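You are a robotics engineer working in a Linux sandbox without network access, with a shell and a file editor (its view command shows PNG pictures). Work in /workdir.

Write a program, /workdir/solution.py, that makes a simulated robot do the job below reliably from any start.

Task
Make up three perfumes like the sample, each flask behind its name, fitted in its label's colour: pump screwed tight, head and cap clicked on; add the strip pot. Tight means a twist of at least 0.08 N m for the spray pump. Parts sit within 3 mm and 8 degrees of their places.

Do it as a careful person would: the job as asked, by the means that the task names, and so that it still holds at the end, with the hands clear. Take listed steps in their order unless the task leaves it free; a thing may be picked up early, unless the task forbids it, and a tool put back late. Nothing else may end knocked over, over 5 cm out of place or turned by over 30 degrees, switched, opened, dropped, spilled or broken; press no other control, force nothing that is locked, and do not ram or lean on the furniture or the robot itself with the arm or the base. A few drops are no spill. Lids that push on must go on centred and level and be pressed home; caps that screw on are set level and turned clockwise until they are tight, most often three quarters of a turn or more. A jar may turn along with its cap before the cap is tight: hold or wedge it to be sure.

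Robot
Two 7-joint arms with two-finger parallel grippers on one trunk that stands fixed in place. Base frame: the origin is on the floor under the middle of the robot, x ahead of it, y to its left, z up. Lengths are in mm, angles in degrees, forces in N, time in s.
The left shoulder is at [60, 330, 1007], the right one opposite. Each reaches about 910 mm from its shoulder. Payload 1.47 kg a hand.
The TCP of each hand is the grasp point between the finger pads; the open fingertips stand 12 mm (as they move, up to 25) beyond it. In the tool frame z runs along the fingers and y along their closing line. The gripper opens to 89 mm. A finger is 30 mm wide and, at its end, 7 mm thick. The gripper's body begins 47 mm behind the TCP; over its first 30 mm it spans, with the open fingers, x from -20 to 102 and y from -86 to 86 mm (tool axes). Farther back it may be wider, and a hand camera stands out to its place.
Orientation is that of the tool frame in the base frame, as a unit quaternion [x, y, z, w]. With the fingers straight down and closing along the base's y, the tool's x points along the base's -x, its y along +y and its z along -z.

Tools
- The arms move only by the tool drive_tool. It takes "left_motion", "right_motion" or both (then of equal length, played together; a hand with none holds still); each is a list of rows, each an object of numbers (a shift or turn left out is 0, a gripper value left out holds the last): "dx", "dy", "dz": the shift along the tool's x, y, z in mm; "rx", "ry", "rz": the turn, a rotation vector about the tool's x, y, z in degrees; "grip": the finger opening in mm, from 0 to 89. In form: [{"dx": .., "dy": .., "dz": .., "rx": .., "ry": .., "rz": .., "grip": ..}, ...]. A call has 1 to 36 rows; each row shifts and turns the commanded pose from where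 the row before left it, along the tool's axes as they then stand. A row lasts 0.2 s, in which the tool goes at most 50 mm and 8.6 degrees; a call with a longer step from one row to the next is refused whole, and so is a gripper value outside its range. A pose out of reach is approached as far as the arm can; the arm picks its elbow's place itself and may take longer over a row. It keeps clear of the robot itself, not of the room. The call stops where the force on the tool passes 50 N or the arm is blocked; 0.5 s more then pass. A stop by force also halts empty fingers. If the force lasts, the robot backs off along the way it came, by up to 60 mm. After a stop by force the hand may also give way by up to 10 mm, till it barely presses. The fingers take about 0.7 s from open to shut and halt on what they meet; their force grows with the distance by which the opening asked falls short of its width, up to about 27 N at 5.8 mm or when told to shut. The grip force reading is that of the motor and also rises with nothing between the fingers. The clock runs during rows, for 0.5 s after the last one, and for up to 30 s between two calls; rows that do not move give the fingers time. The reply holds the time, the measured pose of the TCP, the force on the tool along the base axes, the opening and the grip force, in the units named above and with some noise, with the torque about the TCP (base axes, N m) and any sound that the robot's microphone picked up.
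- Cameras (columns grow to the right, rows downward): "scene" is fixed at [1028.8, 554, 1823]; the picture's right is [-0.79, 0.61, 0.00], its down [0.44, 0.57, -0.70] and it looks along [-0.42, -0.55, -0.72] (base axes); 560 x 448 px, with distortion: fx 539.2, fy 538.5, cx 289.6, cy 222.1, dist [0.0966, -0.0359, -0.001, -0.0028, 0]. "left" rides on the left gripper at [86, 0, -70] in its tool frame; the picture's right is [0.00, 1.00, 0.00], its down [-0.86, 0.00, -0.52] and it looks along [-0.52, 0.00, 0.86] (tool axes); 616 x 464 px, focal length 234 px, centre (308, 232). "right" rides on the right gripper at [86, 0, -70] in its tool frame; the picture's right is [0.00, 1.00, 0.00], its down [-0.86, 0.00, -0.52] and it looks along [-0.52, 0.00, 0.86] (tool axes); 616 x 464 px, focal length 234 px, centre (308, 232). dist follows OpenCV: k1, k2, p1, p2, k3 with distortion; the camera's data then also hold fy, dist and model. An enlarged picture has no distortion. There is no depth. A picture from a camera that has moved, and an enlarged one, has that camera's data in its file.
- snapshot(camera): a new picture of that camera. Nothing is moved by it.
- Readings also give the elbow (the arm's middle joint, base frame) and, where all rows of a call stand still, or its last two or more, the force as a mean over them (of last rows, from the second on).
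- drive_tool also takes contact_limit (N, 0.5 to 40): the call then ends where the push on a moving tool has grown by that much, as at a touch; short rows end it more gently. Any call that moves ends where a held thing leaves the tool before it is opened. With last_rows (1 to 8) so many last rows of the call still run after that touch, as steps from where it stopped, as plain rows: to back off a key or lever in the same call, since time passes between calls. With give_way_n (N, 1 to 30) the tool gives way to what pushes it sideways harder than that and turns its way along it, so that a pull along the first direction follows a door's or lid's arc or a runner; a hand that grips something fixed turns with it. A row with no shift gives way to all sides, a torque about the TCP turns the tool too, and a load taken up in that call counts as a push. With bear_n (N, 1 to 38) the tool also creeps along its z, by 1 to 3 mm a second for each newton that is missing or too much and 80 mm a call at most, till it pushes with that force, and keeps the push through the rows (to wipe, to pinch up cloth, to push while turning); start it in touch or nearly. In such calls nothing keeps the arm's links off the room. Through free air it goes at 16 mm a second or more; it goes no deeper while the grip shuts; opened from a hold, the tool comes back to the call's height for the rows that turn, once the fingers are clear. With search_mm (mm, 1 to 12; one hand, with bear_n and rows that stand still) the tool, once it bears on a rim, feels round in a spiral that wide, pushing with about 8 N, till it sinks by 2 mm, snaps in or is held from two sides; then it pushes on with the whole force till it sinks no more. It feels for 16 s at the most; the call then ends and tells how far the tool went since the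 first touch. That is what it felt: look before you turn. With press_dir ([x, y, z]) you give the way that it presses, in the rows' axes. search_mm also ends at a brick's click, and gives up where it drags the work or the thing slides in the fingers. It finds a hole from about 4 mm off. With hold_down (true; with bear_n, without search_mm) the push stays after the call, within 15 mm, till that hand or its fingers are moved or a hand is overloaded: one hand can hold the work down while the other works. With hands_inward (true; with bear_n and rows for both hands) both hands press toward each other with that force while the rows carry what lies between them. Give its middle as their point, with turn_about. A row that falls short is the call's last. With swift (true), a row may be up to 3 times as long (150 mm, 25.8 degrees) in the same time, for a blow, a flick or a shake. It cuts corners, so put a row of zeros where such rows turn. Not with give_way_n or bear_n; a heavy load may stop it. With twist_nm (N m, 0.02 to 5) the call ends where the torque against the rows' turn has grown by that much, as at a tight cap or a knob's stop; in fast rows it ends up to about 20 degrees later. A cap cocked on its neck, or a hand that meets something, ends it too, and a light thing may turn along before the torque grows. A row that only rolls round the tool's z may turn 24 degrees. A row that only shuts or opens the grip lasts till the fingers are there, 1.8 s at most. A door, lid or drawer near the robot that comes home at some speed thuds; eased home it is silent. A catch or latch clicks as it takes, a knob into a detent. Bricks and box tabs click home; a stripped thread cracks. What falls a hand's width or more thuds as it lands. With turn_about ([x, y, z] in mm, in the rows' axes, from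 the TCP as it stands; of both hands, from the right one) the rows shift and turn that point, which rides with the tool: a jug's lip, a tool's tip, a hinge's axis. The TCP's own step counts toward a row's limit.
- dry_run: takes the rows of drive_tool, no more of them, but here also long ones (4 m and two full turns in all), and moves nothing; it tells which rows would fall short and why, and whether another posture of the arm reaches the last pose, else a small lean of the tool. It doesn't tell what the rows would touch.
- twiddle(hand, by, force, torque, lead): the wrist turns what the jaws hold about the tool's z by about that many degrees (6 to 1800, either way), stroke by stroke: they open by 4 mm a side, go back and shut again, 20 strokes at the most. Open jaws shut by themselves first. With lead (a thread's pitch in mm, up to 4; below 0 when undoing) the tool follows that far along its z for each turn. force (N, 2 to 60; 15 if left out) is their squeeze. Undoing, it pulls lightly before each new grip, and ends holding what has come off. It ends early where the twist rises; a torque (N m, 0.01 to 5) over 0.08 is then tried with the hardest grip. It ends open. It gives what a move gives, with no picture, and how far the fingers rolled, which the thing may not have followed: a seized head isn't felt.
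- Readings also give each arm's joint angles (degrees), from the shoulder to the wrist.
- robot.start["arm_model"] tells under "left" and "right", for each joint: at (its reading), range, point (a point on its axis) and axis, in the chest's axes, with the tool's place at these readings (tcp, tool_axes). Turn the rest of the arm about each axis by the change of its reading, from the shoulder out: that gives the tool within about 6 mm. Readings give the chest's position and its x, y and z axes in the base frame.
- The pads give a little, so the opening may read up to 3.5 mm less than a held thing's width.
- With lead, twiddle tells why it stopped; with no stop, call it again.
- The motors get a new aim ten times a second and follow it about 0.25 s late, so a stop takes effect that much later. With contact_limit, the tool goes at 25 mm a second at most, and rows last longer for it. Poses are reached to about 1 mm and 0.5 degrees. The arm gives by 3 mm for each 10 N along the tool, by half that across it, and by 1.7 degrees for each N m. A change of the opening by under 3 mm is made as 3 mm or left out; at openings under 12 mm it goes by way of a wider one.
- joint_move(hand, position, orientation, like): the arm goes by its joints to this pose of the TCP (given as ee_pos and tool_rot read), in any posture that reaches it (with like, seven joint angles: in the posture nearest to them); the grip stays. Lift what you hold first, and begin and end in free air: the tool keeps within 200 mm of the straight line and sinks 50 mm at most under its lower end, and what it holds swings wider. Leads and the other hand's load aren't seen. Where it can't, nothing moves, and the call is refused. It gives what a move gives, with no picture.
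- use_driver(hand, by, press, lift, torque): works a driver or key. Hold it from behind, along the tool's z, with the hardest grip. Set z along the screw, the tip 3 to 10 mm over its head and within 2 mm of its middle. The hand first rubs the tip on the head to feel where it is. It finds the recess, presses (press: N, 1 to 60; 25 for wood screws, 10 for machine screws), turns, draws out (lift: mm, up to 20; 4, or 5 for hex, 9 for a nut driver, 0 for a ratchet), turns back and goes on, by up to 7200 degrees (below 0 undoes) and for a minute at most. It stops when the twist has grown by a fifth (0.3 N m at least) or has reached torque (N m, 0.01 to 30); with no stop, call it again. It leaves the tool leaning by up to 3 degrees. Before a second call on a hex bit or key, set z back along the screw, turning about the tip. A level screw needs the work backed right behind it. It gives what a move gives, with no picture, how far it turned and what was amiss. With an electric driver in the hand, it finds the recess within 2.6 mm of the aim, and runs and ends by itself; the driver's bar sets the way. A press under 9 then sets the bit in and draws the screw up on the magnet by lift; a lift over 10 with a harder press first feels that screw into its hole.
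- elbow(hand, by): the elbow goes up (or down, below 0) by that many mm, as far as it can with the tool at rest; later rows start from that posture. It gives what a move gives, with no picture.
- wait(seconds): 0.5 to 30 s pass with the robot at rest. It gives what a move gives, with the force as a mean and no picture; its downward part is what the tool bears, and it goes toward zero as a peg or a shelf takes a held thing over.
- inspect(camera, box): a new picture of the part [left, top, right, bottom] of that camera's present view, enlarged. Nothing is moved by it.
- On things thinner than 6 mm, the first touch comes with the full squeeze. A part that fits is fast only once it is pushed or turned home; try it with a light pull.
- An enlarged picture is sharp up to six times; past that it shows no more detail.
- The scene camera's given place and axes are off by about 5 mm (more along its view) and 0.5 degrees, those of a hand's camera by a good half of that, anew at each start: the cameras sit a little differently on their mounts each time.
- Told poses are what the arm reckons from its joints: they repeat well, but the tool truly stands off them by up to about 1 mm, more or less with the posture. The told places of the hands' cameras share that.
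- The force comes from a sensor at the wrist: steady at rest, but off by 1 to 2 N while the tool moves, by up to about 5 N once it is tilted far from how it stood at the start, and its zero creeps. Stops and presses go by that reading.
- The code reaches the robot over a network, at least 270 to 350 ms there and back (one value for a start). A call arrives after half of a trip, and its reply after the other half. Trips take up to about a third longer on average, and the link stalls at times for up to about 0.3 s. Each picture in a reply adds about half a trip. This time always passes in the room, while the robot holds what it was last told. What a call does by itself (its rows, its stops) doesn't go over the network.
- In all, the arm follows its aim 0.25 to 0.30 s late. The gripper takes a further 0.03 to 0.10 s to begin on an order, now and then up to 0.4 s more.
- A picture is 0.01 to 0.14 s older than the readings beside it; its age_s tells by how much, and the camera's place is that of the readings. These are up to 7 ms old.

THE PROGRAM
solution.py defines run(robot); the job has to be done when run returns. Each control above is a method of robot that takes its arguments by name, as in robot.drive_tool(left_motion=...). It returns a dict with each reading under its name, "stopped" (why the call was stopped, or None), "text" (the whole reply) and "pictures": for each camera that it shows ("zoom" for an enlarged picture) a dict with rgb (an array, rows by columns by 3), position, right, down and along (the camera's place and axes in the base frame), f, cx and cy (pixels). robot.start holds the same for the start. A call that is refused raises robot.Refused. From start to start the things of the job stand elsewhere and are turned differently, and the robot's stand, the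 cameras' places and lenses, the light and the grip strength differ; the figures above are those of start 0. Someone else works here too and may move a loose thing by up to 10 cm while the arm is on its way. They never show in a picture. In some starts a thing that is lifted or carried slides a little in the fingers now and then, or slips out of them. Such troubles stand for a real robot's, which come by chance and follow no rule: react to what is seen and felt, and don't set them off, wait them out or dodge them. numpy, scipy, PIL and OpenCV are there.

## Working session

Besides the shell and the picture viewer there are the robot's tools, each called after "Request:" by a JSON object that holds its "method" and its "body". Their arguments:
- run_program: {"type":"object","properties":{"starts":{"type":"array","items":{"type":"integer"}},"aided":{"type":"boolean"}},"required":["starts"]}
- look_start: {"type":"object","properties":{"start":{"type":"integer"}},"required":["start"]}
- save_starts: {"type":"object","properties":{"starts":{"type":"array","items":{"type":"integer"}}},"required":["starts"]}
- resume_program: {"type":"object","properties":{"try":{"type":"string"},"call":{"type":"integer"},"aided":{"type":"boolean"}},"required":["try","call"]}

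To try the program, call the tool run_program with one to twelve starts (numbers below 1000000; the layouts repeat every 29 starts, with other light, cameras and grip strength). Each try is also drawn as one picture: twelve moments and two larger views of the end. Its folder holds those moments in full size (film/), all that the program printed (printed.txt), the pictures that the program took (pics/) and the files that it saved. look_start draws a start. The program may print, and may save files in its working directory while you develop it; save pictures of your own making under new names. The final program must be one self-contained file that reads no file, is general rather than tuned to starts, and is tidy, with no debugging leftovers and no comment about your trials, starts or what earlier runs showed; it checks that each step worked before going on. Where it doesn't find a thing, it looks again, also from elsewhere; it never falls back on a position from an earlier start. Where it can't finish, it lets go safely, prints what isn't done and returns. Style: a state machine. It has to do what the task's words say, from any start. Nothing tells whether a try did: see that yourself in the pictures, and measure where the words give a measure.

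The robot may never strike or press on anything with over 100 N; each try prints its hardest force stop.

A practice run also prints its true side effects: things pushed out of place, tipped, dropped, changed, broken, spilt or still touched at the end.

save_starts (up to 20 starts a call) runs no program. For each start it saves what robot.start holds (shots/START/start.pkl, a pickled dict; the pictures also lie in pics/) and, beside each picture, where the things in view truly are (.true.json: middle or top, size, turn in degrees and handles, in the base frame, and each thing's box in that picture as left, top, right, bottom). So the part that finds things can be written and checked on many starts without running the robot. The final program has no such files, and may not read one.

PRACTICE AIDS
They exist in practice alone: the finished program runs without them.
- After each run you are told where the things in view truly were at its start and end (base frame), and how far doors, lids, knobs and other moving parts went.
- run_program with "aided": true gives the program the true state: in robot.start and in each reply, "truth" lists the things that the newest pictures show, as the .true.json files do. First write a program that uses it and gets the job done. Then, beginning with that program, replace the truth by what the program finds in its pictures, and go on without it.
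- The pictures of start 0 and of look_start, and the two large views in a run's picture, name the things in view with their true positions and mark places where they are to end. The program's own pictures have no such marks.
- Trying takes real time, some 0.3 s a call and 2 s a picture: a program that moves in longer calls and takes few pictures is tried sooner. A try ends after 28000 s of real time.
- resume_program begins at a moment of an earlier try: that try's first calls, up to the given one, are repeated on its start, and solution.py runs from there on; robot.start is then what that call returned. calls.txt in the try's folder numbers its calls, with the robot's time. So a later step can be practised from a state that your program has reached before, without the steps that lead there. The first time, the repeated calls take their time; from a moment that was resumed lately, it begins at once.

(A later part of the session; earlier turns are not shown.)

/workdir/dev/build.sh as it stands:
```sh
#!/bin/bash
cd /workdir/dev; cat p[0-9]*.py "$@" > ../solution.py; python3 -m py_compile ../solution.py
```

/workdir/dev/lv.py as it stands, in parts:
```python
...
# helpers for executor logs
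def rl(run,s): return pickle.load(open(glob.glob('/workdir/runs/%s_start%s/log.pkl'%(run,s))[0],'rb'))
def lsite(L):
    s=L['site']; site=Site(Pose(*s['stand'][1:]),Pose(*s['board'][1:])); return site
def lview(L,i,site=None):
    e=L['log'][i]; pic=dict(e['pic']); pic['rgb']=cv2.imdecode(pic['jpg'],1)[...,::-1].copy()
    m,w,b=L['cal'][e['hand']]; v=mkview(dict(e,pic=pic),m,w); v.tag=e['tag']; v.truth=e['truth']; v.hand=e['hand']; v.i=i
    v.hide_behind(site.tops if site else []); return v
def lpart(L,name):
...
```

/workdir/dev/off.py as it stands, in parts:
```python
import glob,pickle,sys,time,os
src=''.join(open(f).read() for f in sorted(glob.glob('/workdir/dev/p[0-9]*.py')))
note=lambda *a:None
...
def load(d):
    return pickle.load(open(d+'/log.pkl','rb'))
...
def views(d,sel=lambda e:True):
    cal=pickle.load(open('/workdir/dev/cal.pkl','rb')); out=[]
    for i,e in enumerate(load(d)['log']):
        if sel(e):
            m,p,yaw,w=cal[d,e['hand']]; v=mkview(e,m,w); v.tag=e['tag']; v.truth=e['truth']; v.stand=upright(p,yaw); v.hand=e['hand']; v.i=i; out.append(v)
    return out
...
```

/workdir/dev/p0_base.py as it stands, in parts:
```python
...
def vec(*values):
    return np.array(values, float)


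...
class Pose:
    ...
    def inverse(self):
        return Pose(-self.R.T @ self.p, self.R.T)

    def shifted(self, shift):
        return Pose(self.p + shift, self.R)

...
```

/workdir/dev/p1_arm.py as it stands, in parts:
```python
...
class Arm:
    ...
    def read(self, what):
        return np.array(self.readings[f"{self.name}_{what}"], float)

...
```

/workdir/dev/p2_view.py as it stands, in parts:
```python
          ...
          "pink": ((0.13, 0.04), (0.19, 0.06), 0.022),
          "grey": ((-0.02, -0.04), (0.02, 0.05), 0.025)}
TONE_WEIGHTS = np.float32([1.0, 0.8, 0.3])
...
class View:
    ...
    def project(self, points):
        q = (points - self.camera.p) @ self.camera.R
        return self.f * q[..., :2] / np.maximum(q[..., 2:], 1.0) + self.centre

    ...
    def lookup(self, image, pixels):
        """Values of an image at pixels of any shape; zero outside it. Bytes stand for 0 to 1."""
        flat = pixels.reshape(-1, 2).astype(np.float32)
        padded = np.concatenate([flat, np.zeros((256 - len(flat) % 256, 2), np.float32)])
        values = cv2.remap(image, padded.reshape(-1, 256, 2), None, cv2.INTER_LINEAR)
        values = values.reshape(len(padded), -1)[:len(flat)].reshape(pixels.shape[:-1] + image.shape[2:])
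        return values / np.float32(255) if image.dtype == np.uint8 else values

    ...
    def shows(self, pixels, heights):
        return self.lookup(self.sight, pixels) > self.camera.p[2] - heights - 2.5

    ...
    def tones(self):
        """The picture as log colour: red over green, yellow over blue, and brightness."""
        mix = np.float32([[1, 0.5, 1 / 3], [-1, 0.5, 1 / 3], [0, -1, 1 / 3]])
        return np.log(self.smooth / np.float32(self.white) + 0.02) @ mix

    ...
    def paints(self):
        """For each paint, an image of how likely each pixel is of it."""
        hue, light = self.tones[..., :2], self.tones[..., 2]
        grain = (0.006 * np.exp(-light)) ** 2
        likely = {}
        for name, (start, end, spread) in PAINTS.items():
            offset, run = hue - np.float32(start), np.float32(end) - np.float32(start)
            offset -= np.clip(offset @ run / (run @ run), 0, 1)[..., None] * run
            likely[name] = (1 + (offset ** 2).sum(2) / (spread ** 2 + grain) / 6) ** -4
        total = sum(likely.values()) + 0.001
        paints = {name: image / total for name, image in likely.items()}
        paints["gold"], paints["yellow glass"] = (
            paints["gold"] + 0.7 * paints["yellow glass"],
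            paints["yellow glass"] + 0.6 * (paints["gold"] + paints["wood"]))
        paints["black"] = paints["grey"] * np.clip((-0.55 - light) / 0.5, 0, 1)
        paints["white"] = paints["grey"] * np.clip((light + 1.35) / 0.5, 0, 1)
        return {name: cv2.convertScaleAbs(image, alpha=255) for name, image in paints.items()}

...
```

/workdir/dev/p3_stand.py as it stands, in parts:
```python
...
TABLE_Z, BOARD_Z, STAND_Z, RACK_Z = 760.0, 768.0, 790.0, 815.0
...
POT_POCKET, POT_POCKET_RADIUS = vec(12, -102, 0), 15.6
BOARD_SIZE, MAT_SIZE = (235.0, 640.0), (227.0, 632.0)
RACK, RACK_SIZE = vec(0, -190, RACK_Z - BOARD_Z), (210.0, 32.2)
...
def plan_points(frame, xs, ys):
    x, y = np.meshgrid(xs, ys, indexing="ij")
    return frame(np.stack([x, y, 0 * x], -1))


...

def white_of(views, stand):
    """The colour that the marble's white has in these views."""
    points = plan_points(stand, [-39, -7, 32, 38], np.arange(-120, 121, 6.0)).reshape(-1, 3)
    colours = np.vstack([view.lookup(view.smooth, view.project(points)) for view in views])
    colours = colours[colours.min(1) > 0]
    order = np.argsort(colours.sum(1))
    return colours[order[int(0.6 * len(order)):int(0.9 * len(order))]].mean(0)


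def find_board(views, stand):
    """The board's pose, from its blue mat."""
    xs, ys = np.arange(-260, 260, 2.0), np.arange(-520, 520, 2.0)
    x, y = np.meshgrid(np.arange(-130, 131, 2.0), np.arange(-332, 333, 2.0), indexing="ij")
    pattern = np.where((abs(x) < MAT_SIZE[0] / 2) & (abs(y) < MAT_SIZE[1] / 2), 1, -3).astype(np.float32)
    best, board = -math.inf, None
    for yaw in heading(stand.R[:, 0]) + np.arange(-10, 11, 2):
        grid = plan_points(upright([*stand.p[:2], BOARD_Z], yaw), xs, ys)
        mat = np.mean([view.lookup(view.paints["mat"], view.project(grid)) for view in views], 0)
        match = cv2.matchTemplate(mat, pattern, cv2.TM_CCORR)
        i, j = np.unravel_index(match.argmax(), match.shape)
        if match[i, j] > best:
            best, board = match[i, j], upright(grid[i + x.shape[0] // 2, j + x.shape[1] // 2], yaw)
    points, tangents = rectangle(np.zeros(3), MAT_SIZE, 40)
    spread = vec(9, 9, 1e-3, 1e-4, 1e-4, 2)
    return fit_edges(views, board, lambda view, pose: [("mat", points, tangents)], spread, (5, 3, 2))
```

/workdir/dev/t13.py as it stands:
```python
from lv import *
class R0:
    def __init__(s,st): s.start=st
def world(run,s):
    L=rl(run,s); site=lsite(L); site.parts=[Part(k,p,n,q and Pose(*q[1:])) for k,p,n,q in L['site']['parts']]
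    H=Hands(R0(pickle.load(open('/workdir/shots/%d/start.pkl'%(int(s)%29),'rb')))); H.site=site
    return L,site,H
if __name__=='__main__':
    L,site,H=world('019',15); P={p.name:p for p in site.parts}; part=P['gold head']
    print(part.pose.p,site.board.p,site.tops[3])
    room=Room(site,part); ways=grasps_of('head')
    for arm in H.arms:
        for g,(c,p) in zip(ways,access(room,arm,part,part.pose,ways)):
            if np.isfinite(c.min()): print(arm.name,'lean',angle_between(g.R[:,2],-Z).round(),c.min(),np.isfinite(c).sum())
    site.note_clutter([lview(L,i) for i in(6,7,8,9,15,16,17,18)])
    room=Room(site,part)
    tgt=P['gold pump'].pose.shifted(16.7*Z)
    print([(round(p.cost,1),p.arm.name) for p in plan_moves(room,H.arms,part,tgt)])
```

```bash
cd /workdir/dev; cat > t27.py <<'EOF'
import pickle,glob,numpy as np,cv2
R=[]
for d in glob.glob('/workdir/shots/*'):
    s=int(d.split('/')[-1]); S=pickle.load(open(d+'/start.pkl','rb')); row=[]
    for c in('left','right'):
        p=S['pictures'][c]; im=cv2.GaussianBlur(p['rgb'],(0,0),1).astype(float)
        x,y=np.meshgrid(np.arange(480,860,6.),np.arange(-600,600,8.)); P=np.c_[x.ravel(),y.ravel(),0*x.ravel()+760]-p['position']
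        q=P@np.array([p['right'],p['down'],p['along']]).T; u=(p['f']*q[:,:2]/q[:,2:]+[p['cx'],p['cy']]).round().astype(int)
        ok=(u[:,0]>60)&(u[:,0]<556)&(u[:,1]>0)&(u[:,1]<300)
        col=im[u[ok,1],u[ok,0]]
        o=np.argsort(col.sum(1)); row.append(col[o[int(.85*len(o)):int(.97*len(o))]].mean(0))
    R.append((s,*row))
pickle.dump(R,open('/workdir/dev/light.pkl','wb'))
f=lambda r:'%d(L%d) %s %s'%(r[0],r[0]%29,r[1].round().astype(int),r[2].round().astype(int))
for name,key in (('bright',lambda r:-max(r[1].sum(),r[2].sum())),('dark',lambda r:min(r[1].sum(),r[2].sum())),('warm',lambda r:-r[2][0]/r[2][2]-r[1][0]/r[1][2]),('cold',lambda r:r[2][0]/r[2][2]+r[1][0]/r[1][2]),('green',lambda r:r[2][0]*r[2][2]/r[2][1]**2),('magenta',lambda r:-r[2][0]*r[2][2]/r[2][1]**2)):
    print(name); [print('  ',f(r)) for r in sorted(R,key=key)[:7]]
print([f(r) for r in R if r[0] in(207,209,14)])
EOF
python3 t27.py
```

```text
bright
   1081(L8) [246 254 253] [218 205 188]
   209(L6) [202 191 179] [254 251 231]
   1046(L2) [228 218 204] [251 240 228]
   31(L2) [224 211 197] [248 237 226]
   1073(L0) [204 186 173] [254 236 215]
   18(L18) [225 235 239] [200 195 188]
   12(L12) [244 231 221] [173 160 150]
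dark
   1034(L19) [170 156 144] [132 116 103]
   1051(L7) [195 190 180] [134 129 120]
   1083(L10) [168 152 140] [143 131 117]
   1006(L20) [182 173 165] [151 137 125]
   1075(L2) [186 171 159] [148 139 129]
   1072(L28) [152 141 127] [174 160 144]
   1043(L28) [187 172 157] [158 143 128]
warm
   207(L4) [177 168 153] [205 149 116]
   1031(L16) [180 167 149] [215 163 128]
   14(L14) [212 195 184] [216 175 151]
   1057(L13) [227 204 181] [205 182 159]
   1042(L27) [209 193 169] [170 155 133]
   1055(L11) [238 218 196] [208 183 162]
   1000(L14) [189 173 158] [181 157 140]
cold
   15(L15) [132 150 158] [169 164 158]
   1041(L26) [168 165 165] [148 156 164]
   1003(L17) [167 175 182] [164 155 156]
   1009(L23) [163 162 164] [172 173 172]
   18(L18) [225 235 239] [200 195 188]
   1091(L18) [161 154 154] [166 170 172]
   1040(L25) [207 209 208] [205 201 198]
green
   1042(L27) [209 193 169] [170 155 133]
   1078(L5) [178 165 147] [184 171 148]
   209(L6) [202 191 179] [254 251 231]
   29(L0) [172 172 159] [163 158 144]
   7(L7) [178 175 161] [190 177 155]
   1012(L26) [218 203 178] [169 156 135]
   1052(L8) [218 204 185] [226 208 180]
magenta
   207(L4) [177 168 153] [205 149 116]
   14(L14) [212 195 184] [216 175 151]
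   1003(L17) [167 175 182] [164 155 156]
   1019(L4) [154 149 146] [179 170 168]
   1079(L6) [187 171 166] [196 177 166]
   1087(L14) [186 175 171] [178 167 162]
   1031(L16) [180 167 149] [215 163 128]
['207(L4) [177 168 153] [205 149 116]', '14(L14) [212 195 184] [216 175 151]', '209(L6) [202 191 179] [254 251 231]']
```

```bash
cd /workdir/dev; cat > t28.py <<'EOF'
from t13 import *
R=[]
for d in sorted(glob.glob('/workdir/runs/02[0-9]_start*')):
    if not os.path.exists(d+'/log.pkl'): continue
    run,s=d.split('/')[-1].split('_start'); L=rl(run,s)
    if not L['site']: continue
    site=lsite(L); pts=plan_points(site.board,np.arange(-100,101,8.),np.arange(-300,301,8.)).reshape(-1,3)
    rk=plan_points(site.board.shifted(Z*47),np.arange(-95,96,4.),[-202,-178]).reshape(-1,3)
    for hand,ids in(('left',(6,7,8,9)),('right',(15,16,17,18))):
        T=[];W=[]
        for i in ids:
            if L['log'][i]['hand']!=hand: continue
            v=lview(L,i,site); px=v.project(pts); ok=v.shows(px,pts[:,2]); T.append(v.lookup(v.tones,px)[ok])
            px=v.project(rk); ok=v.shows(px,rk[:,2]); W.append(v.lookup(v.tones,px)[ok])
        w=L['cal'][hand][1]; lw=np.log(w); W=np.vstack(W)
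        R.append((run,s,hand,w,lw[0]-lw[1],lw[:2].mean()-lw[2],np.median(np.vstack(T),0),np.median(W,0) if len(W) else np.zeros(3)))
pickle.dump(R,open('/tmp/r28.pkl','wb'))
R.sort(key=lambda r:r[6][0])
for r in R[:5]+R[len(R)//2:len(R)//2+2]+R[-8:]: print(r[0],r[1],r[2][0],r[3].round(),'%.2f %.2f'%r[4:6],r[6],r[7])
A=np.array([[r[4],r[5],*r[6],r[3].mean()] for r in R if r[3].max()<245])
print(np.polyfit(A[:,0],A[:,2],1),np.polyfit(A[:,1],A[:,3],1),A.std(0),np.corrcoef(A.T))
EOF
python3 t28.py
```

```text
024 113 l [148. 162. 168.] -0.09 -0.08 [-0.13 -0.27 -0.73] [0. 0. 0.]
024 122 l [159. 162. 161.] -0.02 -0.00 [-0.12 -0.26 -0.71] [0. 0. 0.]
021 3 l [159. 159. 152.] 0.00 0.05 [-0.12 -0.25 -0.75] [0. 0. 0.]
022 17 r [155. 144. 133.] 0.07 0.11 [-0.12 -0.26 -0.73] [ 0.14  0.35 -0.44]
022 11 r [171. 164. 157.] 0.04 0.06 [-0.11 -0.25 -0.74] [ 0.15  0.35 -0.46]
020 117 l [179. 168. 160.] 0.06 0.08 [-0.11 -0.25 -0.78] [0. 0. 0.]
021 55 r [184. 175. 162.] 0.05 0.10 [-0.11 -0.24 -0.73] [ 0.13  0.35 -0.31]
022 9 r [209. 191. 172.] 0.09 0.15 [-0.1  -0.23 -0.76] [ 0.14  0.35 -0.46]
021 7 r [169. 155. 133.] 0.08 0.20 [-0.1  -0.25 -0.71] [ 0.15  0.35 -0.43]
020 136 l [175. 161. 141.] 0.08 0.17 [-0.1  -0.24 -0.81] [0. 0. 0.]
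021 2 l [156. 143. 123.] 0.08 0.19 [-0.1  -0.25 -0.69] [0. 0. 0.]
020 142 r [193. 175. 159.] 0.10 0.15 [-0.1  -0.23 -0.77] [ 0.15  0.36 -0.37]
022 14 r [200. 159. 135.] 0.23 0.28 [-0.09 -0.22 -0.78] [ 0.15  0.37 -0.5 ]
024 207 r [195. 140. 107.] 0.33 0.43 [-0.09 -0.22 -0.71] [ 0.14  0.36 -0.3 ]
024 209 r [254. 236. 217.] 0.07 0.12 [-0.05 -0.2  -0.75] [ 0.19  0.36 -0.29]
[ 0.11 -0.11] [ 0.1  -0.26] [ 0.04  0.06  0.01  0.01  0.04 15.71] [[ 1.    0.9   0.78  0.73  0.02 -0.11]
 [ 0.9   1.    0.76  0.71  0.06 -0.24]
 [ 0.78  0.76  1.    0.83 -0.02  0.14]
 [ 0.73  0.71  0.83  1.   -0.03  0.27]
 [ 0.02  0.06 -0.02 -0.03  1.    0.17]
 [-0.11 -0.24  0.14  0.27  0.17  1.  ]]
```

```bash
cd /workdir/dev; mkdir -p v43; cp p[0-9]*.py v43/; cat > t29.py <<'EOF'
from t13 import *
R=[]
for d in sorted(glob.glob('/workdir/runs/02[0-9]_start*')):
    if not os.path.exists(d+'/log.pkl'): continue
    run,s=d.split('/')[-1].split('_start'); L=rl(run,s)
    if not L['site']: continue
    site=lsite(L); stand=site.stand
    points=plan_points(stand.shifted((BOARD_Z-STAND_Z)*Z),np.r_[-110:50:6],np.r_[-280:-150:6,150:280:6]).reshape(-1,3)
    for hand,ids in(('left',(6,7,8,9)),('right',(15,16,17,18))):
        vs=[lview(L,i) for i in ids if L['log'][i]['hand']==hand]
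        c=np.vstack([v.lookup(v.smooth,p)[v.lookup(v.free,p)>.99] for v in vs for p in [v.project(points)]])
        m=np.median(c/c.sum(1,keepdims=True),0)*np.median(c.sum(1))
        R.append((run,s,hand,m/L['cal'][hand][1],np.median(c,0)/L['cal'][hand][1],site.board.inverse()(stand.p)))
for h in('left','right'):
  for k in(3,4):
    A=np.array([r[k] for r in R if r[2]==h and r[1]!='209']); l=np.log(A)
    print(h,k,A.mean(0).round(3).tolist(),(100*np.std([l[:,0]-l[:,1],l[:,:2].mean(1)-l[:,2],l.mean(1)],1)))
A=np.array([r[5] for r in R]); print(A.min(0),A.max(0))
EOF
python3 t29.py
```

```text
left 3 [0.4090000092983246, 0.4519999921321869, 0.5540000200271606] [0.79 1.08 5.85]
left 4 [0.41999998688697815, 0.44699999690055847, 0.5230000019073486] [1.95 2.26 6.03]
right 3 [0.4099999964237213, 0.45100000500679016, 0.5400000214576721] [0.83 1.43 6.42]
right 4 [0.4189999997615814, 0.44999998807907104, 0.5019999742507935] [1.15 2.54 6.44]
[-22.98  -0.64  21.94] [-22.05   1.25  22.07]
```

```bash
cd /workdir/dev; cat > t29.py <<'EOF'
from t13 import *
R=[]
for d in sorted(glob.glob('/workdir/runs/02[0-9]_start*')):
    if not os.path.exists(d+'/log.pkl'): continue
    run,s=d.split('/')[-1].split('_start'); L=rl(run,s)
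    if not L['site']: continue
    site=lsite(L); stand=site.stand
    points=plan_points(stand.shifted((BOARD_Z-STAND_Z)*Z),np.r_[-80:125:5],np.r_[-300:301:5]).reshape(-1,3)
    mp=plan_points(stand, [-39, -7, 32, 38], np.arange(-120, 121, 6.0)).reshape(-1, 3)
    for hand,ids in(('left',range(1,10)),('right',range(10,19))):
        vs=[lview(L,i) for i in ids if L['log'][i]['hand']==hand]
        c=np.vstack([v.lookup(v.smooth,v.project(points)) for v in vs]); c=c[c.min(1)>0]
        o=np.argsort(c[:,2]/c[:,0]); m=np.median(c[o[int(.7*len(o)):int(.9*len(o))]],0)
        R.append((run,s,hand,m/L['cal'][hand][1]))
        if s in('209','88') and hand=='right':
            c=np.vstack([v.lookup(v.smooth,v.project(mp)) for v in vs]); c=c[c.min(1)>0]; u=c[c.max(1)<240]
            print(s,len(c),len(u),u.mean(0)/u.mean(0)[2],L['cal'][hand][1]/L['cal'][hand][1][2],m)
for h in('left','right'):
    A=np.array([r[3] for r in R if r[2]==h and r[1]!='209']); l=np.log(A)
    print(h,A.mean(0).astype(float).round(3).tolist(),(100*np.std([l[:,0]-l[:,1],l[:,:2].mean(1)-l[:,2],l.mean(1)],1)))
EOF
python3 t29.py
```

```text
209 1158 435 [1.28 1.11 1.  ] [1.17 1.09 1.  ] [115.53 113.71 126.59]
88 1148 1098 [1.12 1.05 1.  ] [1.1  1.04 1.  ] [ 98.52 104.31 123.44]
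left [0.407, 0.459, 0.567] [0.67 0.71 3.67]
right [0.414, 0.466, 0.572] [0.67 0.92 4.12]
```

```bash
cd /workdir/dev; python3 - <<'EOF'
import re
s=open('p3_stand.py').read()
a=s.index('def white_of'); b=s.index('def find_board')
s=s[:a]+'''def white_of(views, stand):
    """The colour of white in these views. It is taken from the blue mat, as white may be overexposed."""
    points = plan_points(stand.shifted((BOARD_Z - STAND_Z) * Z), np.arange(-80, 125, 5.0), np.arange(-300, 301, 5.0))
    colours = np.vstack([view.lookup(view.smooth, view.project(points.reshape(-1, 3))) for view in views])
    colours = colours[colours.min(1) > 0]
    order = np.argsort(colours[:, 2] / colours[:, 0])
    return np.median(colours[order[int(0.7 * len(order)):int(0.9 * len(order))]], 0) / MAT_COLOUR


'''+s[b:]
s=s.replace('BOARD_SIZE, MAT_SIZE = (235.0, 640.0), (227.0, 632.0)','BOARD_SIZE, MAT_SIZE, MAT_COLOUR = (235.0, 640.0), (227.0, 632.0), vec(0.41, 0.4625, 0.57)')
open('p3_stand.py','w').write(s)
s=open('p2_view.py').read()
s=s.replace('''        """The picture as log colour: red over green, yellow over blue, and brightness."""
''','''        """The picture as log colour: red over green, yellow over blue, and brightness. Glare stays white."""
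''')
s=s.replace('''        return np.log(self.smooth / np.float32(self.white) + 0.02) @ mix''','''        white = np.float32(self.white)
        return np.log(np.minimum(self.smooth / white, 250 / white.max()) + 0.02) @ mix''')
s=s.replace('''          "grey": ((-0.02, -0.04), (0.02, 0.05), 0.025)}''','''          "grey": ((-0.02, -0.04), (0.02, 0.05), 0.025),
          "black": ((0.03, 0.02), (0.13, 0.22), 0.030)}''')
s=s.replace('''        total = sum(likely''','''        likely["black"] *= 3 * np.clip((-1.1 - light) / 0.3, 0, 1)
        total = sum(likely''')
s=s.replace('''paints["black"] = paints["grey"] *''','''paints["black"] += paints["grey"] *''')
open('p2_view.py','w').write(s)
EOF
cat >> lv.py <<'EOF'
EOF
python3 - <<'EOF'
s=open('/workdir/dev/lv.py').read()
s=s.replace("def rl(run,s): return pickle.load(open(glob.glob('/workdir/runs/%s_start%s/log.pkl'%(run,s))[0],'rb'))","""def rl(run,s):
    L=pickle.load(open(glob.glob('/workdir/runs/%s_start%s/log.pkl'%(run,s))[0],'rb'))
    if L['site']:
        for h in('left','right'):
            vs=[lview(L,i) for i,e in enumerate(L['log'][:19]) if i and e['hand']==h and e['tag'].startswith('survey')]
            m,w,b=L['cal'][h]; L['cal'][h]=(m,white_of(vs,Pose(*L['site']['stand'][1:])),b)
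    return L""")
open('/workdir/dev/lv.py','w').write(s)
s=open('/workdir/dev/off.py').read()
s=s.replace("glob.glob('/workdir/dev/p[0-9]*.py')","glob.glob('/workdir/dev/'+os.environ.get('V','.')+'/p[0-9]*.py')")
open('/workdir/dev/off.py','w').write(s)
EOF
python3 t25.py; ./build.sh dbg.py peek.py
```

```text
(no output)
```

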